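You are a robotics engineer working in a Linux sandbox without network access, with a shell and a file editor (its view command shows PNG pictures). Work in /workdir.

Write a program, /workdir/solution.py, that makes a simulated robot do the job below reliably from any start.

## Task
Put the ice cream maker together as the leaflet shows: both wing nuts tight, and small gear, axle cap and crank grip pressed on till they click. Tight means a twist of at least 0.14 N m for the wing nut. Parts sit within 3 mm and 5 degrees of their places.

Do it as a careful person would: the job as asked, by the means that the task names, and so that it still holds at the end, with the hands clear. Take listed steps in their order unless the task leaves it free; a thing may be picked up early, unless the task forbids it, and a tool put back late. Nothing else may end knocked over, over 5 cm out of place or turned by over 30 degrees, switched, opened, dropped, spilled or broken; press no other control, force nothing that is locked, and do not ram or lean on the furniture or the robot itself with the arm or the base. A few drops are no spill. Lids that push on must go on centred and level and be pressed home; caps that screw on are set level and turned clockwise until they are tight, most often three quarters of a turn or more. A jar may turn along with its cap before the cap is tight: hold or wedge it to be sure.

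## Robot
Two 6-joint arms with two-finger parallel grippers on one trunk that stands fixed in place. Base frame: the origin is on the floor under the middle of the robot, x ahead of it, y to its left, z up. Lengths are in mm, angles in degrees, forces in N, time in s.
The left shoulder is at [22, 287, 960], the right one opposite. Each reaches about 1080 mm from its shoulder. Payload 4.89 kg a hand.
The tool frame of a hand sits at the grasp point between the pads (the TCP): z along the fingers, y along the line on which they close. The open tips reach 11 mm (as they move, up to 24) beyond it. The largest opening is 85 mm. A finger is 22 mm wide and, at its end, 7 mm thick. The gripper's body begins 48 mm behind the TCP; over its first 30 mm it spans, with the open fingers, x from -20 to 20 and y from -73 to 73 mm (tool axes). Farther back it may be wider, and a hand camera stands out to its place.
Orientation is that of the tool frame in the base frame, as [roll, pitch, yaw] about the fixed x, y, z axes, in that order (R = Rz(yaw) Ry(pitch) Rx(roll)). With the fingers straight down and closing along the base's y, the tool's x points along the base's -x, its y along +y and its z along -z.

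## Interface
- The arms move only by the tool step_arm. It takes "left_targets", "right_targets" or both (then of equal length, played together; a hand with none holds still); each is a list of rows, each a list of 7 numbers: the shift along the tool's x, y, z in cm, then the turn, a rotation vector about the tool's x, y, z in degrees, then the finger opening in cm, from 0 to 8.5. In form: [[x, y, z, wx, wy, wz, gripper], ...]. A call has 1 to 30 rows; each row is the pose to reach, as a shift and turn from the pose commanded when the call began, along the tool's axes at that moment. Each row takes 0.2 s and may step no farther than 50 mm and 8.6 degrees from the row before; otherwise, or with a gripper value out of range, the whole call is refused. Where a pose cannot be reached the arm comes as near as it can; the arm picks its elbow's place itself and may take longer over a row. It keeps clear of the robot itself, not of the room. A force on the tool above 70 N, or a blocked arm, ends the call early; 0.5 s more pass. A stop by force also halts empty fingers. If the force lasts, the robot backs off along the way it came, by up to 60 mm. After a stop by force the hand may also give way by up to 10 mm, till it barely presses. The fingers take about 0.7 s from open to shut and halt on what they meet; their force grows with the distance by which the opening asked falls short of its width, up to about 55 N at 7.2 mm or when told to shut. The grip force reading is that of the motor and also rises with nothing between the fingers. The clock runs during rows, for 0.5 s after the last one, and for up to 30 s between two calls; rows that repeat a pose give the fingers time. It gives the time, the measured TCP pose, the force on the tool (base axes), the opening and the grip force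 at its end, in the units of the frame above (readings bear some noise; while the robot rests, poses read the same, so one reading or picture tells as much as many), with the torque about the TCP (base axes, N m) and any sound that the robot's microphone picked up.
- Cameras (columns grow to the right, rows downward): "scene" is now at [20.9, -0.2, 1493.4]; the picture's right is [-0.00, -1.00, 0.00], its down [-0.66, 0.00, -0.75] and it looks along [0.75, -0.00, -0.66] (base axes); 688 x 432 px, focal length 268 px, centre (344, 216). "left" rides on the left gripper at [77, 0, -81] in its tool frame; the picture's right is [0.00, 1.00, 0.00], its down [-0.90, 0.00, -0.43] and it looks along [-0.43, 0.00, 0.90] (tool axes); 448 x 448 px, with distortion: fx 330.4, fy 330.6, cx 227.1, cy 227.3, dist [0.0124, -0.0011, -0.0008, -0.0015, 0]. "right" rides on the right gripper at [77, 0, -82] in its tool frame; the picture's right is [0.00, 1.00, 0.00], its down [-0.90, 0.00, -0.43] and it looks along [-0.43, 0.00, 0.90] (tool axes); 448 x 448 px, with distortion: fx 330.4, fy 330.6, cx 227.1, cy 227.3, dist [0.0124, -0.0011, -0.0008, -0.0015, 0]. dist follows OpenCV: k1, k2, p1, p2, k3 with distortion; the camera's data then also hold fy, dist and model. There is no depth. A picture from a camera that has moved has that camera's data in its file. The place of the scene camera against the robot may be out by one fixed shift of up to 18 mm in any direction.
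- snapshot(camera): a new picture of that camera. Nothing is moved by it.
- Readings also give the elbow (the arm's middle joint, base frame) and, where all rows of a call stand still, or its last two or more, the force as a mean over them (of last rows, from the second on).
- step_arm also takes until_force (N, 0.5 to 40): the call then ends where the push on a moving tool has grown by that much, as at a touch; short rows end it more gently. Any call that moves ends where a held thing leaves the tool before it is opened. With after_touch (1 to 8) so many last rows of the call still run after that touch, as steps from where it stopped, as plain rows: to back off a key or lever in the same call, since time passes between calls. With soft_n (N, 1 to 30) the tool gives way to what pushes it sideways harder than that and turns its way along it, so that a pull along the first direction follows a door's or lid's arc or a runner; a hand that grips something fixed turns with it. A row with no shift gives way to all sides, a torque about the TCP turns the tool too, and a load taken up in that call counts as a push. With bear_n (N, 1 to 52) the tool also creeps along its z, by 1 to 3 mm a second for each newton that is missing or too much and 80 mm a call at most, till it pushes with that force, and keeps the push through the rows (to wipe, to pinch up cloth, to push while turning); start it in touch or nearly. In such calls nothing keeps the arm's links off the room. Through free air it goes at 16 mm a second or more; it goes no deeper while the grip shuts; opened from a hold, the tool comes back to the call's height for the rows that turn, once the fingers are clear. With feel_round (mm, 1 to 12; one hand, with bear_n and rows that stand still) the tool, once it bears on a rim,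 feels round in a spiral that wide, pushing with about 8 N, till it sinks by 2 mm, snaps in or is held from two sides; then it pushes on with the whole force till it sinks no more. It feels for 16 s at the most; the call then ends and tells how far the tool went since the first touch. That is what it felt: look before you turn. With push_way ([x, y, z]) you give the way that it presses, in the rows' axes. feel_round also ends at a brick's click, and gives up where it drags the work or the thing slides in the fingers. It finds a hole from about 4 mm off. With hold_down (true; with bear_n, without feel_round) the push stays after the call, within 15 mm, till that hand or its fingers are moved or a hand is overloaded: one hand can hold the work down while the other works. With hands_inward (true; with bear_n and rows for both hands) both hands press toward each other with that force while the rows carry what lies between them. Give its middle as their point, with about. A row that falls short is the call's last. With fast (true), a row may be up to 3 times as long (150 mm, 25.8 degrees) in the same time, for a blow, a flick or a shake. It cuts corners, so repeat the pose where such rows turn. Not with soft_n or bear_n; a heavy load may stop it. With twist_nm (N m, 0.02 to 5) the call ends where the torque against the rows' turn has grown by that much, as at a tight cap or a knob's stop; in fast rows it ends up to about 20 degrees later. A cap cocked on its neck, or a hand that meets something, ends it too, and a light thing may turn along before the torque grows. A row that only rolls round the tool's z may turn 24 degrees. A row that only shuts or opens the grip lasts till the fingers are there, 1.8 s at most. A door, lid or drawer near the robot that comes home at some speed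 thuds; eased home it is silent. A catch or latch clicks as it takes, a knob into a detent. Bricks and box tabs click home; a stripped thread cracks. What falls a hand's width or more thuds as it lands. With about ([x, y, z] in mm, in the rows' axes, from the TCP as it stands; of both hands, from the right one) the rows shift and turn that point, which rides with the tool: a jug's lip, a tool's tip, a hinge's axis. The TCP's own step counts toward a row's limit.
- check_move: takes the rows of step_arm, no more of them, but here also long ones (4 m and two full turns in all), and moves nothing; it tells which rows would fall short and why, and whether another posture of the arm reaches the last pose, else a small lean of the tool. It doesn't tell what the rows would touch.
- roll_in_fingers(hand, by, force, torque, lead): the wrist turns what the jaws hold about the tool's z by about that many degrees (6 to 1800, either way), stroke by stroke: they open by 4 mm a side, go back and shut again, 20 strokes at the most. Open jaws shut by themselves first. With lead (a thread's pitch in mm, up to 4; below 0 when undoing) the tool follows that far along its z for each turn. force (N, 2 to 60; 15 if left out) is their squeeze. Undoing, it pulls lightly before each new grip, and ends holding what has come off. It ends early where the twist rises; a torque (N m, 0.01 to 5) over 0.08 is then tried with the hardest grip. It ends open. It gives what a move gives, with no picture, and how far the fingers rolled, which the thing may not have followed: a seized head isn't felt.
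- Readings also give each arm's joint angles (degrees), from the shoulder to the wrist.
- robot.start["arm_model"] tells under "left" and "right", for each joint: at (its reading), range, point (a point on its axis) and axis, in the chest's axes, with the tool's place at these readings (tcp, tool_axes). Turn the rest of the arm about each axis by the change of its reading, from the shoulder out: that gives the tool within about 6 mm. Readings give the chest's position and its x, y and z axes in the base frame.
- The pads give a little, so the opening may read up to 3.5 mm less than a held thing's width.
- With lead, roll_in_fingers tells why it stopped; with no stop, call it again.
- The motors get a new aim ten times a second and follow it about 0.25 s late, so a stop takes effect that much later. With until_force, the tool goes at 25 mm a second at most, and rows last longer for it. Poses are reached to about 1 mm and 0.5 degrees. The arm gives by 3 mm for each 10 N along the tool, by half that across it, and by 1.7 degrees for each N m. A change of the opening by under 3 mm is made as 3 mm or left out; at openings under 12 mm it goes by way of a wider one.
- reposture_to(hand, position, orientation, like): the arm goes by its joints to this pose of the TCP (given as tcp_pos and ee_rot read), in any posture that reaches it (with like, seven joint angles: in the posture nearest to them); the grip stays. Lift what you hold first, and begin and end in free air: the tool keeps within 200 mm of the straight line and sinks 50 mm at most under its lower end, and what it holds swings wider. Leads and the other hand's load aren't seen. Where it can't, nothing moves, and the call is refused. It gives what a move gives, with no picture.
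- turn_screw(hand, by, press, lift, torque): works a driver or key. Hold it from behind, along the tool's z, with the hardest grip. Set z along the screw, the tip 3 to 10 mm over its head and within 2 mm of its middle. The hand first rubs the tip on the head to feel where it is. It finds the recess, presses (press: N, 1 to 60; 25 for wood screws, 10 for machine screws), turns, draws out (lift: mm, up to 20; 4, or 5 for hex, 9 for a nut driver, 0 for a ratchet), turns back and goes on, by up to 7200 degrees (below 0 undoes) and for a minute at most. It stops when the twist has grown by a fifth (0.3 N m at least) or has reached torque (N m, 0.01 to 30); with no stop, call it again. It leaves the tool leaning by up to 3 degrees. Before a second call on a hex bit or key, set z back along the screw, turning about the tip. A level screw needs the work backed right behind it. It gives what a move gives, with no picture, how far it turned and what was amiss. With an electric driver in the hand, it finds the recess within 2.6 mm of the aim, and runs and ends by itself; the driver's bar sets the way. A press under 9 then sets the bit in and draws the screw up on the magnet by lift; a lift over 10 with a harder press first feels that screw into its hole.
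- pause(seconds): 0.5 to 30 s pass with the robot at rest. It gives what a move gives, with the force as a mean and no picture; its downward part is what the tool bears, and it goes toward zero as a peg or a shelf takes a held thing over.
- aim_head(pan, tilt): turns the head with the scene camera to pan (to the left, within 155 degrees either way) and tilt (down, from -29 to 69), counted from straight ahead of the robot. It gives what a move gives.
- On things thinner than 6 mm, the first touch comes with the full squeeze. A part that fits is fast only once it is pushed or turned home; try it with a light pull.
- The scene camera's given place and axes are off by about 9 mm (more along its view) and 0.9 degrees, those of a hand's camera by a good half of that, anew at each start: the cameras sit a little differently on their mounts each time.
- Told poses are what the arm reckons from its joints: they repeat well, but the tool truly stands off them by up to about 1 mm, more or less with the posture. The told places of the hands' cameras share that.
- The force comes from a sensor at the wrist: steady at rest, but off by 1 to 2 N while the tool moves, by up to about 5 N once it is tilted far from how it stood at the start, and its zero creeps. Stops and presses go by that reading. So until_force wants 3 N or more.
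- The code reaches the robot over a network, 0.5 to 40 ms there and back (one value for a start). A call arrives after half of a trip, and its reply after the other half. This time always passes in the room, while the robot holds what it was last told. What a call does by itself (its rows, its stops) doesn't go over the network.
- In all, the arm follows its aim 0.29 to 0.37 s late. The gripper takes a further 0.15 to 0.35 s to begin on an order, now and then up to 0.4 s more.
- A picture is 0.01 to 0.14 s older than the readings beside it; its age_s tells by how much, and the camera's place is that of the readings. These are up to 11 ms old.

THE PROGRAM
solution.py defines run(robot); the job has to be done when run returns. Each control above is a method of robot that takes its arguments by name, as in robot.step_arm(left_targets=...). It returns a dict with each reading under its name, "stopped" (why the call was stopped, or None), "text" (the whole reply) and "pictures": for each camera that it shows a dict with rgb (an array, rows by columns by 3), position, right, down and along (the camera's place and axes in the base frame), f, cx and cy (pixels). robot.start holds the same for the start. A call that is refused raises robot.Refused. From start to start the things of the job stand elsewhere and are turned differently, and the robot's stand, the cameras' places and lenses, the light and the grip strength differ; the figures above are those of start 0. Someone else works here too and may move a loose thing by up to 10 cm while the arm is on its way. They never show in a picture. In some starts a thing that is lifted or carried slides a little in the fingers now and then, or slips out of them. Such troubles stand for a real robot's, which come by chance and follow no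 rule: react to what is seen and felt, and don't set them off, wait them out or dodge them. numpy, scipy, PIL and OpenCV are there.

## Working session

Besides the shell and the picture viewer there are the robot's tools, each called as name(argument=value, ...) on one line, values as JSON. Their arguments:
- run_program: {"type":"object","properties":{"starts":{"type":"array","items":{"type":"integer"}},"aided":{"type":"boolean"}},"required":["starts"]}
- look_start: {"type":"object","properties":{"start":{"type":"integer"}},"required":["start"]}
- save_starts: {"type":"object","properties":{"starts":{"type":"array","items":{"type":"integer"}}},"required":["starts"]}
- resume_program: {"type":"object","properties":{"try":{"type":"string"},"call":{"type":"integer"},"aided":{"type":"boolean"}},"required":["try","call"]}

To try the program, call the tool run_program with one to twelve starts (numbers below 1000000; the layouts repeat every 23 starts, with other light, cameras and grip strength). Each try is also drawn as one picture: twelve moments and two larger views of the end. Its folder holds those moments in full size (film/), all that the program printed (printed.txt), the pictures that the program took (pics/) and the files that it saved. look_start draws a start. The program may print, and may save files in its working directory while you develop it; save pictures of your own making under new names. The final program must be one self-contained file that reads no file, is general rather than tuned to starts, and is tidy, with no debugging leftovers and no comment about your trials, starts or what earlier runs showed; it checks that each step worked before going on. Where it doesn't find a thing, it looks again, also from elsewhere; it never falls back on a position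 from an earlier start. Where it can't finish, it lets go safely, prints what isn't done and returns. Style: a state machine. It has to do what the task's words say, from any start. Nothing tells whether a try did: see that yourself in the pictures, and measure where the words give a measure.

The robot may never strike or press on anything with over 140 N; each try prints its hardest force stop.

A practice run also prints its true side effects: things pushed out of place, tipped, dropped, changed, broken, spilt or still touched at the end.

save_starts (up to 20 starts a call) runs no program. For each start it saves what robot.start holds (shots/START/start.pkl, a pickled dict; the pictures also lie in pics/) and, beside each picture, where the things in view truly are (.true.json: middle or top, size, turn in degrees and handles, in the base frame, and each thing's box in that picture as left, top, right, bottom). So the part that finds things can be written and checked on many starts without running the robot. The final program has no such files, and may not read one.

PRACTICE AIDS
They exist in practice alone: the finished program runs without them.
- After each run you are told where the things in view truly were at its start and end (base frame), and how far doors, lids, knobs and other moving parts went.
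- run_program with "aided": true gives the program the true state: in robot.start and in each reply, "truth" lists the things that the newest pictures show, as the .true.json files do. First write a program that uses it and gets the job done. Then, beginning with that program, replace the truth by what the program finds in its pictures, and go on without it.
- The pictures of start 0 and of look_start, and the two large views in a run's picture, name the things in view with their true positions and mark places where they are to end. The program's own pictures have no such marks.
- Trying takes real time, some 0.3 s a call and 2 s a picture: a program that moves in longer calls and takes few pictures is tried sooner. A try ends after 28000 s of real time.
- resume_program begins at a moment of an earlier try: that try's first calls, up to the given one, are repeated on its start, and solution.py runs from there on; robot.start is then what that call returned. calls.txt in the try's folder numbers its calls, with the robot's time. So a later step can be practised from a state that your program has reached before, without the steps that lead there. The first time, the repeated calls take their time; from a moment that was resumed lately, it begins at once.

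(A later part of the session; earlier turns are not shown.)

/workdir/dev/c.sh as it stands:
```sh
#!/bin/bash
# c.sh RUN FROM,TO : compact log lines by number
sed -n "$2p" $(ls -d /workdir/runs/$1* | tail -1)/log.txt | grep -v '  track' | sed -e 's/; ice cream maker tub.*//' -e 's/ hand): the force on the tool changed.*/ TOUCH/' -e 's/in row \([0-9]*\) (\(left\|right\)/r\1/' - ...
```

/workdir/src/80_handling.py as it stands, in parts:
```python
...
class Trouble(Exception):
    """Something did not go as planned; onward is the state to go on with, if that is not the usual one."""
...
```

run_program(starts=[139,142,154,155,161,162,163,164,165,166,167,168], aided=true)

```text
start 139: the program ran to its end; ended at 1114 s after 508 calls; force stops 0; side effects: none; picture: runs/027_start139/film.png
truly, at the start (base frame, mm): cream can middle [811.0, 177.0, 798.0], turned 73.0 degrees; dasher middle [725.0, 170.0, 820.0], turned -90.0 degrees; can cover middle [718.0, 411.0, 770.0], turned 102.0 degrees; gear bridge middle [890.0, -309.0, 782.0], turned -33.0 degrees; flanged bush middle [869.0, 402.0, 767.0], turned -23.0 degrees; wheel spacer middle [742.0, 280.0, 763.0], turned -176.0 degrees; crank wheel middle [690.0, -46.0, 774.0], turned 83.0 degrees; wing nut middle [693.0, 73.0, 766.0], turned -154.0 degrees; wing nut middle [651.0, 323.0, 766.0], turned -54.0 degrees; small gear middle [745.0, -290.0, 764.0], turned -90.0 degrees; axle cap middle [680.0, -285.0, 767.0], turned -90.0 degrees; crank grip middle [734.0, -227.0, 770.0], turned -55.0 degrees
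truly, at the end (base frame, mm): cream can middle [842.0, 1.0, 810.0], turned 124.0 degrees; can cover middle [843.0, 1.0, 854.0], turned -172.0 degrees; gear bridge middle [864.0, 1.0, 886.0], turned -90.0 degrees; crank wheel middle [900.0, 0.0, 900.0], turned -91.0 degrees; small gear middle [843.0, 1.0, 890.0], turned 161.0 degrees; crank grip middle [1014.0, -58.0, 761.0], turned -13.0 degrees
truly, parts that move: kitchen scale tare button slides from 0 (shut) to 2 (open) mm: -0 at the start, -0 to -0 on the way, -0 at the end
Not done: crank grip
setbacks 8 cpu 183 ["Trouble('the part is not in the hand')", "Trouble('the move was cut short: stopped in row 13 (left ha", "Trouble('no grasp suits the part')", "Trouble('no grasp suits the part')", "Trouble('no grasp suits the part')", "Trouble('no grasp suits the part')", "Trouble('no grasp suits the part')", "Trouble('no grasp suits the part')"]

start 142: the program ran to its end; ended at 1050 s after 523 calls; force stops 0; side effects: none; picture: runs/027_start142/film.png
truly, at the start (base frame, mm): cream can middle [837.0, 172.0, 798.0], turned 26.0 degrees; dasher middle [725.0, 170.0, 820.0], turned -90.0 degrees; can cover middle [870.0, 290.0, 770.0], turned -90.0 degrees; gear bridge middle [861.0, -230.0, 786.0], turned -90.0 degrees; flanged bush middle [791.0, 411.0, 767.0], turned 78.0 degrees; crank wheel middle [715.0, -180.0, 774.0], turned -90.0 degrees; wing nut middle [728.0, 88.0, 766.0], turned -145.0 degrees; wing nut middle [644.0, 173.0, 768.0], turned -49.0 degrees; small gear middle [833.0, -382.0, 764.0], turned -162.0 degrees; axle cap middle [680.0, -285.0, 767.0], turned -90.0 degrees; crank grip middle [700.0, -330.0, 770.0], turned 176.0 degrees; ice cream maker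 work board middle [790.0, 0.0, 774.0], turned -90.0 degrees
truly, at the end (base frame, mm): cream can middle [839.0, 0.0, 810.0], turned 83.0 degrees; dasher middle [839.0, 0.0, 835.0], turned 88.0 degrees; can cover middle [839.0, 0.0, 854.0], turned -5.0 degrees; gear bridge middle [860.0, -1.0, 886.0], turned -92.0 degrees; flanged bush middle [839.0, 0.0, 876.0], turned 159.0 degrees; wheel spacer middle [895.0, -2.0, 880.0], turned -164.0 degrees; crank wheel middle [895.0, -2.0, 900.0], turned -91.0 degrees; wing nut middle [841.0, 73.0, 885.0], turned 49.0 degrees; wing nut middle [837.0, -74.0, 885.0], turned -148.0 degrees; small gear middle [839.0, 0.0, 890.0], turned 88.0 degrees; crank grip middle [926.0, -3.0, 913.0], turned 163.0 degrees
truly, parts that move: kitchen scale tare button slides from 0 (shut) to 2 (open) mm: -0 at the start, -0 to -0 on the way, -0 at the end
setbacks 2 cpu 129 ["Trouble('the fingers met something')", "Trouble('the part is not where it was')"]

start 154: the program ran to its end; ended at 1299 s after 608 calls; force stops 0; side effects: none; picture: runs/027_start154/film.png
truly, at the start (base frame, mm): cream can middle [926.0, 116.0, 798.0], turned 75.0 degrees; dasher middle [725.0, 120.0, 820.0], turned -90.0 degrees; can cover middle [898.0, 232.0, 770.0], turned 96.0 degrees; gear bridge middle [863.0, -388.0, 783.0], turned 129.0 degrees; flanged bush middle [792.0, 217.0, 767.0], turned -180.0 degrees; wheel spacer middle [878.0, 313.0, 763.0], turned 66.0 degrees; crank wheel middle [764.0, -200.0, 774.0], turned 163.0 degrees; wing nut middle [760.0, 89.0, 766.0], turned 76.0 degrees; wing nut middle [648.0, 341.0, 766.0], turned -179.0 degrees; small gear middle [784.0, -418.0, 764.0], turned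 -26.0 degrees; axle cap middle [680.0, -335.0, 767.0], turned -90.0 degrees; crank grip middle [727.0, -340.0, 770.0], turned -124.0 degrees; ice cream maker work board middle [790.0, -50.0, 774.0], turned -90.0 degrees; ice cream maker tub middle [840.0, -50.0, 824.0], turned -90.0 degrees
truly, at the end (base frame, mm): cream can middle [840.0, -53.0, 810.0], turned 61.0 degrees; can cover middle [841.0, -53.0, 854.0], turned 124.0 degrees; gear bridge middle [862.0, -55.0, 886.0], turned -93.0 degrees; crank wheel middle [897.0, -58.0, 900.0], turned -95.0 degrees; small gear middle [841.0, -53.0, 890.0], turned -22.0 degrees; axle cap middle [703.0, -252.0, 767.0], turned -37.0 degrees; crank grip middle [731.0, -343.0, 770.0], turned -46.0 degrees
truly, parts that move: kitchen scale tare button slides from 0 (shut) to 2 (open) mm: -0 at the start, -0 to -0 on the way, -0 at the end
Not done: axle cap, crank grip
setbacks 8 cpu 160 ["Trouble('the part finds no way in')", "Trouble('the move was cut short: stopped in row 4 (right ha", "Trouble('this grasp does not suit the machine')", "Trouble('this grasp does not suit the machine')", "Trouble('this grasp does not suit the machine')", "Trouble('the part has moved')", "Trouble('the part is not where it was')", "Trouble('this grasp does not suit the machine')"]

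start 155: the program ran to its end; ended at 1166 s after 537 calls; force stops 0; side effects: none; picture: runs/027_start155/film.png
truly, at the start (base frame, mm): cream can middle [833.0, 86.0, 798.0], turned 54.0 degrees; dasher middle [725.0, 70.0, 820.0], turned -90.0 degrees; can cover middle [842.0, 227.0, 770.0], turned -6.0 degrees; gear bridge middle [928.0, -392.0, 781.0], turned -108.0 degrees; flanged bush middle [748.0, 334.0, 758.0], turned -24.0 degrees; wheel spacer middle [801.0, 307.0, 763.0], turned -173.0 degrees; crank wheel middle [697.0, -211.0, 774.0], turned 178.0 degrees; wing nut middle [955.0, 203.0, 757.0], turned 61.0 degrees; wing nut middle [661.0, 219.0, 766.0], turned -95.0 degrees; small gear middle [781.0, -432.0, 764.0], turned 49.0 degrees; axle cap middle [670.0, -374.0, 767.0], turned -41.0 degrees; crank grip middle [680.0, -459.0, 770.0], turned 31.0 degrees
truly, at the end (base frame, mm): cream can middle [841.0, -101.0, 810.0], turned 12.0 degrees; dasher middle [841.0, -101.0, 835.0], turned 88.0 degrees; can cover middle [841.0, -101.0, 854.0], turned 96.0 degrees; gear bridge middle [862.0, -103.0, 886.0], turned -93.0 degrees; flanged bush middle [841.0, -101.0, 876.0], turned 8.0 degrees; wheel spacer middle [897.0, -105.0, 880.0], turned -102.0 degrees; crank wheel middle [897.0, -104.0, 900.0], turned -94.0 degrees; wing nut middle [838.0, -175.0, 885.0], turned -39.0 degrees; wing nut middle [844.0, -28.0, 885.0], turned -26.0 degrees; small gear middle [841.0, -101.0, 890.0], turned 52.0 degrees; crank grip middle [928.0, -106.0, 913.0], turned 121.0 degrees
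truly, parts that move: salad spinner crank turns from 0 (shut) to 360 (open) degrees: 0 at the start, 0 to 0 on the way, 0 at the end; kitchen scale tare button slides from 0 (shut) to 2 (open) mm: -0 at the start, -0 to -0 on the way, -0 at the end
setbacks 2 cpu 130 ["Trouble('the move was cut short: stopped in row 10 (left ha", "Trouble('the fingers met something')"]

start 161: the program ran to its end; ended at 1216 s after 550 calls; force stops 0; side effects: none; picture: runs/027_start161/film.png
truly, at the start (base frame, mm): cream can middle [835.0, 101.0, 798.0], turned 164.0 degrees; dasher middle [725.0, 120.0, 820.0], turned -90.0 degrees; can cover middle [903.0, 271.0, 770.0], turned 144.0 degrees; gear bridge middle [934.0, -296.0, 781.0], turned -104.0 degrees; flanged bush middle [807.0, 339.0, 767.0], turned -130.0 degrees; wheel spacer middle [760.0, 231.0, 763.0], turned -124.0 degrees; crank wheel middle [730.0, -208.0, 774.0], turned 116.0 degrees; wing nut middle [671.0, 358.0, 766.0], turned 107.0 degrees; small gear middle [776.0, -403.0, 764.0], turned -1.0 degrees; axle cap middle [676.0, -308.0, 767.0], turned -26.0 degrees; crank grip middle [729.0, -388.0, 770.0], turned -91.0 degrees; ice cream maker work board middle [790.0, -50.0, 774.0], turned -90.0 degrees; ice cream maker tub middle [840.0, -50.0, 824.0], turned -90.0 degrees
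truly, at the end (base frame, mm): cream can middle [841.0, -52.0, 810.0], turned -151.0 degrees; dasher middle [841.0, -52.0, 835.0], turned 88.0 degrees; can cover middle [842.0, -51.0, 854.0], turned 172.0 degrees; gear bridge middle [863.0, -52.0, 886.0], turned -91.0 degrees; flanged bush middle [842.0, -51.0, 876.0], turned -28.0 degrees; wheel spacer middle [898.0, -53.0, 880.0], turned -94.0 degrees; crank wheel middle [898.0, -53.0, 900.0], turned -92.0 degrees; wing nut middle [840.0, -125.0, 885.0], turned -101.0 degrees; wing nut middle [842.0, 22.0, 885.0], turned -10.0 degrees; small gear middle [842.0, -52.0, 890.0], turned 17.0 degrees; crank grip middle [929.0, -54.0, 913.0], turned -65.0 degrees
truly, parts that move: kitchen scale tare button slides from 0 (shut) to 2 (open) mm: -0 at the start, -0 to -0 on the way, -0 at the end
setbacks 4 cpu 214 ["Trouble('the part is not in the hand')", "Trouble('the part is not in the hand')", "Trouble('the part is not in the hand')", "Trouble('this grasp does not suit the machine')"]

start 162: the program ran to its end; ended at 995 s after 479 calls; force stops 0; side effects: none; picture: runs/027_start162/film.png
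truly, at the start (base frame, mm): cream can middle [811.0, 177.0, 798.0], turned 73.0 degrees; dasher middle [725.0, 170.0, 820.0], turned -90.0 degrees; can cover middle [718.0, 411.0, 770.0], turned 102.0 degrees; gear bridge middle [890.0, -309.0, 782.0], turned -33.0 degrees; flanged bush middle [869.0, 402.0, 767.0], turned -23.0 degrees; wheel spacer middle [742.0, 280.0, 763.0], turned -176.0 degrees; crank wheel middle [690.0, -46.0, 774.0], turned 83.0 degrees; wing nut middle [693.0, 74.0, 766.0], turned -154.0 degrees; wing nut middle [651.0, 323.0, 766.0], turned -54.0 degrees; small gear middle [745.0, -290.0, 764.0], turned -90.0 degrees; axle cap middle [680.0, -285.0, 767.0], turned -90.0 degrees; crank grip middle [734.0, -227.0, 770.0], turned -55.0 degrees; ice cream maker work board middle [790.0, 0.0, 774.0], turned -90.0 degrees; ice cream maker tub middle [840.0, 0.0, 824.0], turned -90.0 degrees
truly, at the end (base frame, mm): cream can middle [840.0, -1.0, 810.0], turned 158.0 degrees; dasher middle [840.0, 0.0, 835.0], turned 90.0 degrees; can cover middle [840.0, 0.0, 854.0], turned -173.0 degrees; gear bridge middle [861.0, -1.0, 886.0], turned -90.0 degrees; flanged bush middle [840.0, 0.0, 876.0], turned 67.0 degrees; wheel spacer middle [897.0, -1.0, 880.0], turned -67.0 degrees; crank wheel middle [896.0, -1.0, 900.0], turned -89.0 degrees; wing nut middle [840.0, 73.0, 885.0], turned 48.0 degrees; wing nut middle [840.0, -74.0, 885.0], turned 51.0 degrees; small gear middle [840.0, 0.0, 890.0], turned 162.0 degrees; axle cap middle [897.0, -1.0, 904.0], turned 74.0 degrees; crank grip middle [927.0, 0.0, 913.0], turned -140.0 degrees
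truly, parts that move: kitchen scale tare button slides from 0 (shut) to 2 (open) mm: -0 at the start, -0 to -0 on the way, -0 at the end
setbacks 0 cpu 109 []

start 163: the program ran to its end; ended at 1234 s after 570 calls; force stops 0; side effects: none; picture: runs/027_start163/film.png
truly, at the start (base frame, mm): cream can middle [920.0, 70.0, 798.0], turned -90.0 degrees; dasher middle [775.0, 70.0, 820.0], turned -90.0 degrees; can cover middle [920.0, 190.0, 770.0], turned -90.0 degrees; gear bridge middle [931.0, -354.0, 786.0], turned 103.0 degrees; flanged bush middle [897.0, 278.0, 767.0], turned -171.0 degrees; wheel spacer middle [800.0, 315.0, 763.0], turned 24.0 degrees; crank wheel middle [765.0, -280.0, 774.0], turned -90.0 degrees; wing nut middle [730.0, 109.0, 766.0], turned -151.0 degrees; wing nut middle [664.0, 291.0, 756.0], turned 34.0 degrees; small gear middle [812.0, -361.0, 764.0], turned -62.0 degrees; axle cap middle [730.0, -385.0, 767.0], turned -90.0 degrees; crank grip middle [760.0, -455.0, 777.0], turned -90.0 degrees
truly, at the end (base frame, mm): cream can middle [890.0, -104.0, 810.0], turned -67.0 degrees; dasher middle [890.0, -104.0, 835.0], turned -91.0 degrees; can cover middle [891.0, -104.0, 854.0], turned -56.0 degrees; gear bridge middle [912.0, -105.0, 886.0], turned -91.0 degrees; flanged bush middle [891.0, -104.0, 876.0], turned -126.0 degrees; wheel spacer middle [947.0, -105.0, 880.0], turned 66.0 degrees; crank wheel middle [948.0, -105.0, 900.0], turned -91.0 degrees; wing nut middle [891.0, -30.0, 885.0], turned -27.0 degrees; wing nut middle [889.0, -177.0, 885.0], turned 121.0 degrees; small gear middle [891.0, -104.0, 890.0], turned -162.0 degrees; axle cap middle [792.0, -347.0, 767.0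], turned -21.0 degrees; crank grip middle [760.0, -455.0, 777.0], turned -90.0 degrees
truly, parts that move: kitchen scale tare button slides from 0 (shut) to 2 (open) mm: -0 at the start, -0 to -0 on the way, -0 at the end
Not done: axle cap, crank grip
setbacks 8 cpu 122 ["Trouble('this grasp does not suit the machine')", "Trouble('this grasp does not suit the machine')", "Trouble('this grasp does not suit the machine')", "Trouble('the part is out of place')", "Trouble('this grasp does not suit the machine')", "Trouble('this grasp does not suit the machine')", "Trouble('this grasp does not suit the machine')", "Trouble('this grasp does not suit the machine')"]

start 164: the program ran to its end; ended at 1107 s after 529 calls; force stops 0; side effects: none; picture: runs/027_start164/film.png
truly, at the start (base frame, mm): cream can middle [920.0, 120.0, 798.0], turned -90.0 degrees; dasher middle [775.0, 120.0, 820.0], turned -90.0 degrees; can cover middle [920.0, 240.0, 770.0], turned -90.0 degrees; gear bridge middle [947.0, -343.0, 782.0], turned -152.0 degrees; flanged bush middle [812.0, 394.0, 761.0], turned 2.0 degrees; wheel spacer middle [897.0, 345.0, 763.0], turned 112.0 degrees; crank wheel middle [751.0, -245.0, 774.0], turned 61.0 degrees; wing nut middle [739.0, 96.0, 766.0], turned -26.0 degrees; wing nut middle [680.0, 163.0, 759.0], turned 117.0 degrees; small gear middle [888.0, -433.0, 764.0], turned -129.0 degrees; axle cap middle [730.0, -335.0, 767.0], turned -90.0 degrees; crank grip middle [764.0, -394.0, 770.0], turned -54.0 degrees
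truly, at the end (base frame, mm): cream can middle [870.0, -53.0, 810.0], turned -79.0 degrees; dasher middle [870.0, -53.0, 835.0], turned -106.0 degrees; can cover middle [871.0, -53.0, 854.0], turned -65.0 degrees; gear bridge middle [891.0, -59.0, 886.0], turned -106.0 degrees; flanged bush middle [871.0, -53.0, 876.0], turned -121.0 degrees; wheel spacer middle [925.0, -69.0, 880.0], turned 169.0 degrees; crank wheel middle [925.0, -69.0, 900.0], turned -105.0 degrees; wing nut middle [890.0, 18.0, 885.0], turned 7.0 degrees; wing nut middle [850.0, -124.0, 885.0], turned 2.0 degrees; small gear middle [870.0, -53.0, 890.0], turned 110.0 degrees; crank grip middle [955.0, -77.0, 913.0], turned 175.0 degrees
truly, parts that move: kitchen scale tare button slides from 0 (shut) to 2 (open) mm: -0 at the start, -0 to -0 on the way, -0 at the end
setbacks 2 cpu 144 ["Trouble('the move was cut short: stopped in row 5 (right ha", "Trouble('the nut is not tight')"]

start 165: the program ran to its end; ended at 1015 s after 486 calls; force stops 0; side effects: none; picture: runs/027_start165/film.png
truly, at the start (base frame, mm): cream can middle [837.0, 172.0, 798.0], turned 26.0 degrees; dasher middle [725.0, 170.0, 820.0], turned -90.0 degrees; can cover middle [870.0, 290.0, 770.0], turned -90.0 degrees; gear bridge middle [861.0, -230.0, 786.0], turned -90.0 degrees; flanged bush middle [791.0, 411.0, 767.0], turned 78.0 degrees; wheel spacer middle [882.0, 378.0, 763.0], turned 116.0 degrees; crank wheel middle [715.0, -180.0, 774.0], turned -90.0 degrees; wing nut middle [728.0, 88.0, 766.0], turned -145.0 degrees; wing nut middle [644.0, 173.0, 768.0], turned -49.0 degrees; small gear middle [833.0, -382.0, 764.0], turned -162.0 degrees; axle cap middle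 [680.0, -285.0, 767.0], turned -90.0 degrees; crank grip middle [700.0, -329.0, 770.0], turned 176.0 degrees; ice cream maker work board middle [790.0, 0.0, 774.0], turned -90.0 degrees; ice cream maker tub middle [840.0, 0.0, 824.0], turned -90.0 degrees
truly, at the end (base frame, mm): cream can middle [843.0, -1.0, 810.0], turned 82.0 degrees; dasher middle [843.0, -1.0, 835.0], turned 90.0 degrees; can cover middle [843.0, -1.0, 854.0], turned 1.0 degrees; gear bridge middle [864.0, -1.0, 886.0], turned -91.0 degrees; flanged bush middle [843.0, 0.0, 876.0], turned 169.0 degrees; wheel spacer middle [899.0, -1.0, 880.0], turned 151.0 degrees; crank wheel middle [899.0, -2.0, 900.0], turned -91.0 degrees; wing nut middle [843.0, 73.0, 885.0], turned 80.0 degrees; wing nut middle [841.0, -74.0, 885.0], turned -143.0 degrees; small gear middle [843.0, -1.0, 890.0], turned 89.0 degrees; axle cap middle [900.0, -2.0, 904.0], turned 108.0 degrees; crank grip middle [930.0, -2.0, 913.0], turned 153.0 degrees
setbacks 1 cpu 129 ["Trouble('the part is not in the hand')"]

start 166: the program ran to its end; ended at 942 s after 444 calls; force stops 0; side effects: none; picture: runs/027_start166/film.png
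truly, at the start (base frame, mm): cream can middle [832.0, 148.0, 798.0], turned -19.0 degrees; dasher middle [725.0, 120.0, 820.0], turned -90.0 degrees; can cover middle [877.0, 336.0, 770.0], turned -125.0 degrees; gear bridge middle [864.0, -255.0, 787.0], turned 94.0 degrees; flanged bush middle [752.0, 207.0, 767.0], turned -7.0 degrees; wheel spacer middle [783.0, 328.0, 763.0], turned -114.0 degrees; crank wheel middle [715.0, -230.0, 774.0], turned -90.0 degrees; wing nut middle [734.0, 32.0, 766.0], turned -137.0 degrees; wing nut middle [628.0, 213.0, 761.0], turned 8.0 degrees; small gear middle [873.0, -385.0, 764.0], turned -138.0 degrees; axle cap middle [665.0, -328.0, 767.0], turned -73.0 degrees; crank grip middle [690.0, -407.0, 770.0], turned 89.0 degrees; ice cream maker work board middle [790.0, -50.0, 774.0], turned -90.0 degrees; ice cream maker tub middle [840.0, -50.0, 824.0], turned -90.0 degrees
truly, at the end (base frame, mm): cream can middle [840.0, -51.0, 810.0], turned 31.0 degrees; dasher middle [841.0, -51.0, 835.0], turned 89.0 degrees; can cover middle [841.0, -50.0, 854.0], turned -69.0 degrees; gear bridge middle [862.0, -51.0, 886.0], turned -91.0 degrees; flanged bush middle [841.0, -50.0, 876.0], turned 67.0 degrees; wheel spacer middle [897.0, -52.0, 880.0], turned 9.0 degrees; crank wheel middle [897.0, -52.0, 900.0], turned -90.0 degrees; wing nut middle [841.0, 22.0, 885.0], turned -55.0 degrees; wing nut middle [840.0, -125.0, 885.0], turned -161.0 degrees; small gear middle [841.0, -51.0, 890.0], turned -127.0 degrees; crank grip middle [928.0, -52.0, 913.0], turned 152.0 degrees
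setbacks 0 cpu 91 []

start 167: the program ran to its end; ended at 1061 s after 487 calls; force stops 0; side effects: none; picture: runs/027_start167/film.png
truly, at the start (base frame, mm): cream can middle [891.0, 204.0, 798.0], turned -166.0 degrees; dasher middle [775.0, 220.0, 820.0], turned -90.0 degrees; can cover middle [916.0, 435.0, 770.0], turned -130.0 degrees; gear bridge middle [911.0, -180.0, 786.0], turned -90.0 degrees; flanged bush middle [905.0, 318.0, 767.0], turned -40.0 degrees; wheel spacer middle [815.0, 415.0, 763.0], turned 12.0 degrees; crank wheel middle [793.0, -104.0, 774.0], turned -16.0 degrees; wing nut middle [964.0, 335.0, 766.0], turned -177.0 degrees; wing nut middle [679.0, 408.0, 757.0], turned -96.0 degrees; small gear middle [841.0, -326.0, 764.0], turned -1.0 degrees; axle cap middle [710.0, -273.0, 767.0], turned -19.0 degrees; crank grip middle [781.0, -202.0, 770.0], turned 18.0 degrees
truly, at the end (base frame, mm): cream can middle [894.0, 52.0, 810.0], turned -130.0 degrees; dasher middle [895.0, 52.0, 835.0], turned 86.0 degrees; can cover middle [895.0, 53.0, 854.0], turned -103.0 degrees; gear bridge middle [916.0, 51.0, 886.0], turned -94.0 degrees; flanged bush middle [895.0, 53.0, 876.0], turned -69.0 degrees; crank wheel middle [951.0, 48.0, 900.0], turned -93.0 degrees; wing nut middle [899.0, 125.0, 885.0], turned -180.0 degrees; wing nut middle [889.0, -22.0, 885.0], turned 59.0 degrees; small gear middle [895.0, 52.0, 890.0], turned -58.0 degrees; axle cap middle [951.0, 48.0, 904.0], turned 40.0 degrees; crank grip middle [982.0, 46.0, 913.0], turned 103.0 degrees
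setbacks 0 cpu 109 []

start 168: the program ran to its end; ended at 1093 s after 516 calls; force stops 0; side effects: none; picture: runs/027_start168/film.png
truly, at the start (base frame, mm): cream can middle [899.0, 158.0, 798.0], turned -24.0 degrees; dasher middle [725.0, 170.0, 820.0], turned -90.0 degrees; can cover middle [892.0, 381.0, 770.0], turned -101.0 degrees; gear bridge middle [851.0, -286.0, 786.0], turned 56.0 degrees; flanged bush middle [806.0, 441.0, 758.0], turned -104.0 degrees; wheel spacer middle [711.0, 389.0, 763.0], turned 123.0 degrees; crank wheel middle [680.0, -126.0, 774.0], turned -17.0 degrees; wing nut middle [954.0, 276.0, 757.0], turned 122.0 degrees; wing nut middle [628.0, 244.0, 761.0], turned -173.0 degrees; small gear middle [745.0, -290.0, 764.0], turned -90.0 degrees; axle cap middle [680.0, -285.0, 767.0], turned -90.0 degrees; crank grip middle [730.0, -368.0, 770.0], turned -32.0 degrees; ice cream maker tub middle [840.0, 0.0, 824.0], turned -90.0 degrees; ice cream maker work board middle [790.0, 0.0, 774.0], turned -90.0 degrees
truly, at the end (base frame, mm): cream can middle [840.0, -3.0, 810.0], turned -30.0 degrees; dasher middle [840.0, -2.0, 835.0], turned 89.0 degrees; can cover middle [840.0, -2.0, 854.0], turned -25.0 degrees; gear bridge middle [861.0, -3.0, 886.0], turned -91.0 degrees; flanged bush middle [839.0, -2.0, 876.0], turned -39.0 degrees; wheel spacer middle [896.0, -4.0, 880.0], turned -114.0 degrees; crank wheel middle [896.0, -3.0, 900.0], turned -91.0 degrees; wing nut middle [839.0, -76.0, 885.0], turned -132.0 degrees; wing nut middle [841.0, 71.0, 885.0], turned 152.0 degrees; small gear middle [840.0, -2.0, 890.0], turned -91.0 degrees; axle cap middle [896.0, -3.0, 904.0], turned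 118.0 degrees; crank grip middle [927.0, -4.0, 913.0], turned -137.0 degrees
truly, parts that move: kitchen scale tare button slides from 0 (shut) to 2 (open) mm: -0 at the start, -0 to -0 on the way, -0 at the end
setbacks 3 cpu 162 ["Trouble('the move was cut short: stopped in row 5 (left han", "Trouble('the move was cut short: stopped in row 6 (left han", "Trouble('the move was cut short: stopped in row 10 (right h"]
```

```bash
cd /workdir
for r in 139 154 161 163 164; do echo "--- $r"; grep -n "TROUBLE" runs/027_start$r/log.txt | cut -c1-100; done; grep -h "screw lean\|twist 0\.[0-9]" runs/027*/log.txt | paste - - | cut -c1-90
```

```text
--- 139
628:!! TROUBLE Trouble('the part is not in the hand')
718:!! TROUBLE Trouble('the move was cut short: stopped in row 13 (left hand): the held thing left t
747:!! TROUBLE Trouble('no grasp suits the part')
758:!! TROUBLE Trouble('no grasp suits the part')
770:!! TROUBLE Trouble('no grasp suits the part')
782:!! TROUBLE Trouble('no grasp suits the part')
794:!! TROUBLE Trouble('no grasp suits the part')
806:!! TROUBLE Trouble('no grasp suits the part')
--- 154
211:!! TROUBLE Trouble('the part finds no way in')
485:!! TROUBLE Trouble('the move was cut short: stopped in row 4 (right hand): the held thing left t
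794:!! TROUBLE Trouble('this grasp does not suit the machine')
829:!! TROUBLE Trouble('this grasp does not suit the machine')
857:!! TROUBLE Trouble('this grasp does not suit the machine')
881:!! TROUBLE Trouble('the part has moved')
892:!! TROUBLE Trouble('the part is not where it was')
954:!! TROUBLE Trouble('this grasp does not suit the machine')
--- 161
214:!! TROUBLE Trouble('the part is not in the hand')
377:!! TROUBLE Trouble('the part is not in the hand')
663:!! TROUBLE Trouble('the part is not in the hand')
741:!! TROUBLE Trouble('this grasp does not suit the machine')
--- 163
657:!! TROUBLE Trouble('this grasp does not suit the machine')
691:!! TROUBLE Trouble('this grasp does not suit the machine')
727:!! TROUBLE Trouble('this grasp does not suit the machine')
775:!! TROUBLE Trouble('the part is out of place')
787:!! TROUBLE Trouble('this grasp does not suit the machine')
824:!! TROUBLE Trouble('this grasp does not suit the machine')
859:!! TROUBLE Trouble('this grasp does not suit the machine')
895:!! TROUBLE Trouble('this grasp does not suit the machine')
--- 164
181:!! TROUBLE Trouble('the move was cut short: stopped in row 5 (right hand): the held thing left t
353:!! TROUBLE Trouble('the nut is not tight')
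screw lean 0.0 loose 10	stroke 12 angle 92.81 twist 0.23
screw lean 0.0 loose 10	stroke 13 angle -48.42 twist 0.23
screw lean 0.0 loose 10	stroke 13 angle -52.86 twist 0.26
screw lean 0.0 loose 10	stroke 12 angle 13.34 twist 0.27
screw lean 1.0 loose 10	stroke 12 angle 3.0 twist 0.24
screw lean 0.0 loose 10	stroke 12 angle 7.33 twist 0.24
screw lean 1.0 loose 9.83	stroke 12 angle 74.49 twist 0.25
screw lean 0.0 loose 10	stroke 12 angle 78.58 twist 0.23
screw lean 1.0 loose 10	stroke 12 angle 4.82 twist 0.23
screw lean 0.0 loose 10	stroke 13 angle -36.49 twist 0.24
screw lean 0.0 loose 9.98	stroke 13 angle -50.14 twist 0.24
screw lean 0.0 loose 10	stroke 13 angle -5.31 twist 0.25
screw lean 8.0 loose 10	stroke 12 angle 72.9 twist 0.26
screw lean 0.0 loose 10	stroke 12 angle 96.4 twist 0.27
screw lean 8.0 loose 10	stroke 13 angle -18.87 twist 0.18
screw lean 8.0 loose -2.79	stroke 0 angle -8.14 twist 0.22
screw lean 0.0 loose 10	stroke 12 angle 40.25 twist 0.25
screw lean 0.0 loose 9.9	stroke 13 angle -80.33 twist 0.25
screw lean 0.0 loose 8.76	stroke 12 angle 9.34 twist 0.26
screw lean 1.0 loose 10	stroke 12 angle 49.56 twist 0.28
screw lean 0.0 loose 9.28	stroke 12 angle 23.57 twist 0.24
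screw lean 2.0 loose 10	stroke 12 angle -0.54 twist 0.29
screw lean 8.0 loose 9.74	stroke 13 angle -12.4 twist 0.28
screw lean 0.0 loose 10	stroke 12 angle 23.95 twist 0.28
screw lean 0.0 loose 10	stroke 13 angle -2.44 twist 0.28
```

```bash
cd /workdir; T=1 dev/c.sh 027_start164 334,354 130;  echo ...; T=1 dev/c.sh 027_start164 355,385 130
```

```text
stroke 10 angle 84.98 twist 0
 . 212 [491.4] l n9 p[887.2,25.2,903.8] F[0,0.6,0.3] T[-0.08,-0.01,0] w44.5 
 . 213 [499] l n20 {twist_nm: 0.1} p[886.8,25.8,904.3] F[1.9,2.9,0.8] T[-0.18,0.25,0.05] w13.7 
stroke 11 angle 85.01 twist 0
 . 214 [502.1] l n9 p[887.5,25.4,904.4] F[0.2,0.5,-0.1] T[-0.09,0,0] w44.5 
 . 215 [509.3] l n20 {twist_nm: 0.1} p[887.4,26.1,904.5] F[1.7,3.3,0.5] T[-0.11,0.31,0.01] w13.7 
stroke 12 angle 85.21 twist 0
 . 216 [512.3] l n9 p[887,25.3,903.9] F[0,0.6,-0.1] T[-0.1,-0.04,0] w44.1 
 . 217 [515.4] l n20 {twist_nm: 0.1} p[886.9,25.7,903.7] F[1.3,0,0.1] T[0.28,0,-0.11] w13.7 r8 hand): the torque grew by the amoun
 . 218 [516.4] l n2 p[887,25.9,903.7] F[1,0.1,0.6] T[0,0,0.13] w13.7 
 . 219 [517.4] l n2 p[887,25.9,903.7] F[1.2,-0.5,0.4] T[0.17,0.01,0.16] w13.7 
 . 220 [518.4] l n2 p[886.9,25.9,903.9] F[2.5,-0.9,0.7] T[-0.01,0.13,0.17] w13.1 
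 . 221 [519.4] l n2 p[886.9,25.4,904] F[2.5,-1.3,0.4] T[-0.08,0.1,0.15] w13.1 
 . 222 [520.4] l n2 p[887.1,25.2,904.3] F[2.2,-2.7,0.5] T[-0.11,0.01,0.16] w13.1 
 . 223 [521.4] l n2 p[886.9,24.9,904.5] F[1.5,-3.1,0] T[-0.18,-0.06,0.18] w13.1 
 . 224 [522.4] l n2 p[887.1,24.5,904.6] F[1.8,-3.3,-0.1] T[-0.22,-0.01,0.18] w13.1 
stroke 13 angle -18.87 twist 0.18
 . 225 [524.2] l n2 p[887.1,24.1,904.6] F[0.3,0.5,0.3] T[-0.07,0.03,0.01] w44.1 
 . 226 [525.7] l n4 p[886.7,26.6,938.9] F[0.1,0.8,-0.1] T[-0.12,-0.01,-0.02] w44.1 
!! TROUBLE Trouble(the nut is not tight)
== recover left wing nut call 226 time 525.7
...
 . 227 [528.1] l n6 {uf15} p[882,29.9,978.5] F[0.5,0.4,-0.7] T[-0.08,0.03,-0.01] w44.1 
== choose left wing nut call 227 time 528.1
== check left wing nut call 227 time 528.1
 . 228 [530.2] l n4 p[849.2,28.1,979.2] F[0.2,0.8,0] T[-0.12,0,-0.05] w85.1 
 . 230 [533.1] l n11 p[872.2,62.3,978.8] F[0.3,0.8,0.3] T[-0.1,0.04,0] w85.1 
machine 0.54 [880.4 -50.9 759. ] tilt 0 yaw -7.8 #48
check 0.58 off [-0.02 -0.34 0.11] tilt 1.75 yaw -162.7 #49
 truth wing nut [890,22,885] yaw 17 tilt 0 z [876,894]; wing nut [680,163,759] yaw 117 tilt 0 z [750,768]
== screw left wing nut call 231 time 533.1
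 . 232 [537.1] l n14 p[887.2,24,939.2] F[0.2,0.7,0.6] T[-0.1,0.03,0] w44.1 
machine 0.46 [880.7 -51.4 759. ] tilt 0 yaw -7.8 #50
 base bridge 0.63 [ -0. -0.1 108.2] tilt 0.2 yaw 0.3 #51
 . 234 [538.1] l n1 p[887.2,22.8,926.7] F[0.6,0.8,0.4] T[-0.12,0.06,0] w44.1 
 . 235 [540.1] l n7 {uf5} p[887.7,23.2,904.7] F[0.3,0.9,0.2] T[-0.12,0.03,0] w44.1 
screw lean 8 loose -2.79
 . 236 [541.7] l n15 {twist_nm: 0.1} p[887.4,23.1,904.5] F[-0.2,-0.2,0.9] T[0.06,0,-0.17] w14.1 r3 hand): the torque grew by the a
 . 237 [542.7] l n2 p[887.2,23.2,904.5] F[0.1,0.1,0.2] T[-0.1,-0.01,0.09] w14.1 
 . 238 [543.7] l n2 p[887.3,23.1,904.6] F[0.2,0.4,0.4] T[-0.1,-0.04,0.05] w14.1 
 . 239 [544.7] l n2 p[887.2,23.1,904.6] F[1.5,-0.5,0.3] T[-0.01,0.1,0.02] w13.7 
 . 240 [545.7] l n2 p[887.3,23.2,904.6] F[-2.2,1.4,0.6] T[-0.02,0,0.03] w13.1 
 . 241 [546.7] l n2 p[887.5,23.1,904.7] F[1.6,-0.6,0.4] T[-0.02,0.02,0.2] w13.1 
 . 242 [547.7] l n2 p[887.6,23.1,904.7] F[1.7,-0.9,0.1] T[0.12,-0.09,0.22] w13.1 
 . 243 [548.7] l n2 p[887.7,21.9,904.9] F[1.9,-2.4,0.1] T[-0.13,0.04,0.18] w13.1 
 . 244 [549.7] l n2 p[887.9,21.1,904.9] F[1.7,-3.5,1.1] T[-0.15,-0.01,0.16] w13.1 
 . 245 [550.7] l n2 p[887.5,21.4,905.1] F[1.2,-3.6,0.5] T[-0.18,0.15,0.17] w12.7 
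 . 246 [551.7] l n2 p[887.7,21.1,905.1] F[1.7,-4.4,0.5] T[-0.27,-0.13,0.2] w12.7 
stroke 0 angle -8.14 twist 0.22
 . 247 [554.3] l n2 p[887.5,20.7,905.2] F[0.3,0.2,0.3] T[-0.02,0.02,0.01] w44.1 
 . 248 [555.7] l n4 p[887.7,23.2,939.5] F[0.1,0.7,0.1] T[-0.1,-0.01,-0.01] w44.1 
== check left wing nut call 248 time 555.7
 . 249 [557.9] l n4 p[853.7,38.7,972.8] F[0.2,0.9,-0.2] T[-0.13,0,-0.03] w85.1 
```

```bash
cd /workdir; dev/c.sh 027_start163 632,660; echo ...; dev/c.sh 027_start163 745,788; echo; dev/c.sh 027_start154 772,795
```

```text
 . 404 [890.1] r n21 p[882.8,-80.4,1014.2] F[0.3,0.4,0.1] w84.7 
 . 406 [893.1] r n11 p[894,-148.6,1014.4] F[0.1,1,0.7] w84.7 
machine 0.36 [ 889.4 -102. 758.8] tilt 0 yaw -0.1 #87
check 0.49 off [ 1.06 -1.8 0.28] tilt 0.12 yaw -0.46 #88
 truth crank wheel [948,-104,900] yaw -90 tilt 0 z [885,915]
== choose crank wheel call 407 time 893.1
== look axle cap call 407 time 893.1
 . 408 [896.3] r n10 p[713.5,-391.7,855.5] F[0.1,0.8,0.3] w84.7 
 . 410 [899.6] r n13 p[721.5,-369.9,855.3] F[-0.1,0.6,-0.4] w84.7 
 . 412 [904] r n18 p[731.6,-396.9,853.4] F[0.2,1,-0.1] w84.7 
 . 413 [905.8] r n6 p[734.2,-402.8,855] F[0.2,1.1,0] w84.7 
look 0.8 [ 729.8 -385.1 759.1] tilt 0 yaw 5.8 #89
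 truth axle cap [730,-385,767] yaw -90 tilt 0 z [759,775]
== plan axle cap call 414 time 905.8
plan [ 729.8 -385.1 766.9] tilt 0 yaw 5.8 roll 0 1.82 right w 18.2 lean 24 to None
== pick axle cap call 414 time 905.8
 . 415 [910.5] r n17 p[758.3,-386.8,840.2] F[0,1.5,-0.9] w29 
ready 0.67 of 0.48 [-0.1 -0.5 0.3] tilt 1.1 yaw 2.4 #90
 truth axle cap [730,-385,767] yaw -90 tilt 0 z [759,775]
 . 417 [911.7] r n2 p[759.6,-384.6,840.8] F[-0.1,1.4,-0.8] w29 
 . 418 [915.1] r n14 {uf4.5} p[734.7,-386.1,786.4] F[-0.1,1.5,-1.1] w29 
 . 419 [916.2] r n2 p[735,-384.8,786.2] F[0.1,1.2,-1] w29 
 . 420 [917.8] r n2 p[735,-384.8,786.2] F[0.1,1.5,-1] w17.8 
 . 421 [919.2] r n4 {uf15} p[735.1,-384.8,800.3] F[-0.1,1.3,-1.7] w17.8 
== line_up axle cap call 421 time 919.2
!! TROUBLE Trouble(this grasp does not suit the machine)
== recover axle cap call 421 time 919.2
 . 422 [921.7] r n9 {uf15} p[734.9,-384.8,835] F[0.1,1.3,-1.4] w17.8 
== set_down axle cap call 422 time 921.7
...
plan [ 796.7 -339.4 766.9] tilt 0 yaw -0.8 roll -0 3.33 right w 18.2 lean 48.01 to None
== pick axle cap call 476 time 1031.5
 . 477 [1036.4] r n18 p[819.1,-374.4,825.8] F[0.2,1.9,0.7] w29 
 . 478 [1039.1] r n10 p[822.7,-385.8,824.4] F[-0.3,2,0.7] w29 
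ready 0.69 of 0.44 [0.4 1. 0. ] tilt 0.2 yaw 0 #101
 truth axle cap [797,-339,767] yaw -134 tilt 0 z [759,775]
 . 480 [1042.4] r n13 {uf4.5} p[802,-346.4,784] F[0.2,1.9,1.1] w29 
 . 481 [1044] r n2 p[802,-346.5,784.1] F[0.2,1.5,1.2] w17.5 
 . 482 [1045.5] r n4 {uf15} p[801.7,-346.7,797.5] F[0.3,1.8,0.5] w17.5 
== line_up axle cap call 482 time 1045.5
 . 483 [1046.7] r n2 p[801.9,-346.6,838.1] F[0.1,2.1,0.6] w17.5 
 . 484 [1050.9] r n18 p[942.6,-109.4,938.9] F[-0.2,1.1,2.6] w17.5 
held 0.44 slip [-0.34 0.68 -0. ] moved [ 0.41 -0.64 -0.05] [ 0.1 -0.42 -0.31] [ 947.3 -103. 914. ] tilt 0.5 yaw -120.4 #102
 truth axle cap [947,-102,922] yaw 166 tilt 0 z [914,930]
machine 0.26 [ 890.4 -101.7 758.6] tilt 0 yaw -0.3 #103
machine 0.26 [ 890.4 -101.7 758.6] tilt 0 yaw -0.3 #104
 base bridge 0.47 [ 0.3 -2.8 108.3] tilt 0.1 yaw -0.2 #105
== insert axle cap call 485 time 1050.9
 . 486 [1054.1] r n11 {uf4} p[942.9,-111.9,921.8] F[-0.1,0.7,3.6] w17.5 r11 TOUCH
peck 0 off [-0.24 -0.42] foot 138.25 gate 147
seated 138.25 of 138
 . 487 [1055.5] r n2 p[942.9,-111.9,921.8] F[-0.1,1.2,2.7] w29 
 . 488 [1057.2] r n5 p[920.3,-150.2,962.1] F[0.1,0.9,2.2] w29 
== check axle cap call 488 time 1057.2
 . 489 [1062] r n20 p[914.2,-92.6,987.3] F[-0.2,0.4,-0.1] w85 
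 . 491 [1064.9] r n11 p[919.8,-127.5,987.1] F[0.1,1,0.4] w85 
machine 0.37 [ 890.1 -101. 758.8] tilt 0 yaw -0.1 #106
check 0.61 off [ 0.67 -2.99 1.67] tilt 0.42 yaw -120.52 #107
 truth axle cap [948,-104,905] yaw 166 tilt 0 z [897,913]
!! TROUBLE Trouble(the part is out of place)
== recover axle cap call 492 time 1064.9
== plan axle cap call 492 time 1064.9
plan [ 947.8 -104.1 905.2] tilt 0.4 yaw -120.5 roll -0 2.17 right w 18.2 lean 24.11 to None
== pick axle cap call 492 time 1064.9
 . 493 [1070.1] r n20 p[919.5,-98.5,979] F[0.1,0.4,0.2] w28.7 
ready 0.64 of 0.61 [0.7 1.7 0.1] tilt 0.1 yaw 0.3 #108
 truth axle cap [948,-104,905] yaw 166 tilt 0 z [897,913]
 . 495 [1073.5] r n13 {uf4.5} p[943.1,-104.7,924] F[-0.3,0.1,0.9] w28.7 
 . 496 [1075.1] r n2 p[943.2,-104.5,924.2] F[0.6,1.3,1] w17.8 
 . 497 [1076.6] r n4 {uf15} p[942.2,-104.9,938.7] F[0.3,0.4,-0.3] w17.8 
== line_up axle cap call 497 time 1076.6
!! TROUBLE Trouble(this grasp does not suit the machine)
== recover axle cap call 497 time 1076.6

 . 473 [1043.5] r n13 p[675,-315.7,857.9] F[0.3,-0.3,0.4] w85.3 
 . 475 [1048] r n18 p[678.3,-348.4,856.6] F[-0.1,-0.1,0] w85.3 
 . 476 [1049.8] r n6 p[679,-355.6,857.5] F[0.2,0.3,0.3] w85.3 
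look 0.73 [ 680.6 -335.5 759.2] tilt 0 yaw 4.9 #111
 truth axle cap [680,-336,767] yaw -90 tilt 0 z [759,775]
== plan axle cap call 477 time 1049.8
plan [ 680.6 -335.5 767. ] tilt 0 yaw 4.9 roll 0 1.79 right w 18.2 lean 8.02 to None
== pick axle cap call 477 time 1049.8
 . 478 [1054.3] r n15 p[669.9,-335,844.8] F[0.6,0,0.2] w29.1 
ready 0.63 of 0.4 [ 0.5 -0.2 0. ] tilt 0.4 yaw -0 #112
 truth axle cap [680,-336,767] yaw -90 tilt 0 z [759,775]
 . 480 [1057.9] r n14 {uf4.5} p[678.6,-335.7,785.7] F[0.3,-0.3,0.5] w29.1 
 . 481 [1059.3] r n2 p[678.6,-335.7,785.7] F[0.1,-0.2,0.4] w17.9 
 . 482 [1060.8] r n4 {uf15} p[678.7,-335.7,799.5] F[0.4,-0.1,-0.2] w17.9 
== line_up axle cap call 482 time 1060.8
 . 483 [1061.8] r n1 p[678.2,-335.6,819.5] F[0.8,-0.3,-0.4] w17.9 
 . 484 [1065.5] r n15 p[895.4,-56.5,940.9] F[0.5,0,0.3] w17.7 
held 0.45 slip [ 0.52 -0.02 0. ] moved [-0.33 -0.19 -0.36] [ 0.11 0.28 -0.06] [897.2 -55.6 914.1] tilt 0.1 yaw 26.4 #113
 truth axle cap [896,-56,922] yaw -55 tilt 0 z [914,930]
machine 0.39 [840.8 -52.2 759. ] tilt 0 yaw -3.4 #114
 base bridge 0.45 [ -0.5 -2.3 108.4] tilt 0.6 yaw 0.1 #115
!! TROUBLE Trouble(this grasp does not suit the machine)
== recover axle cap call 485 time 1065.5
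```

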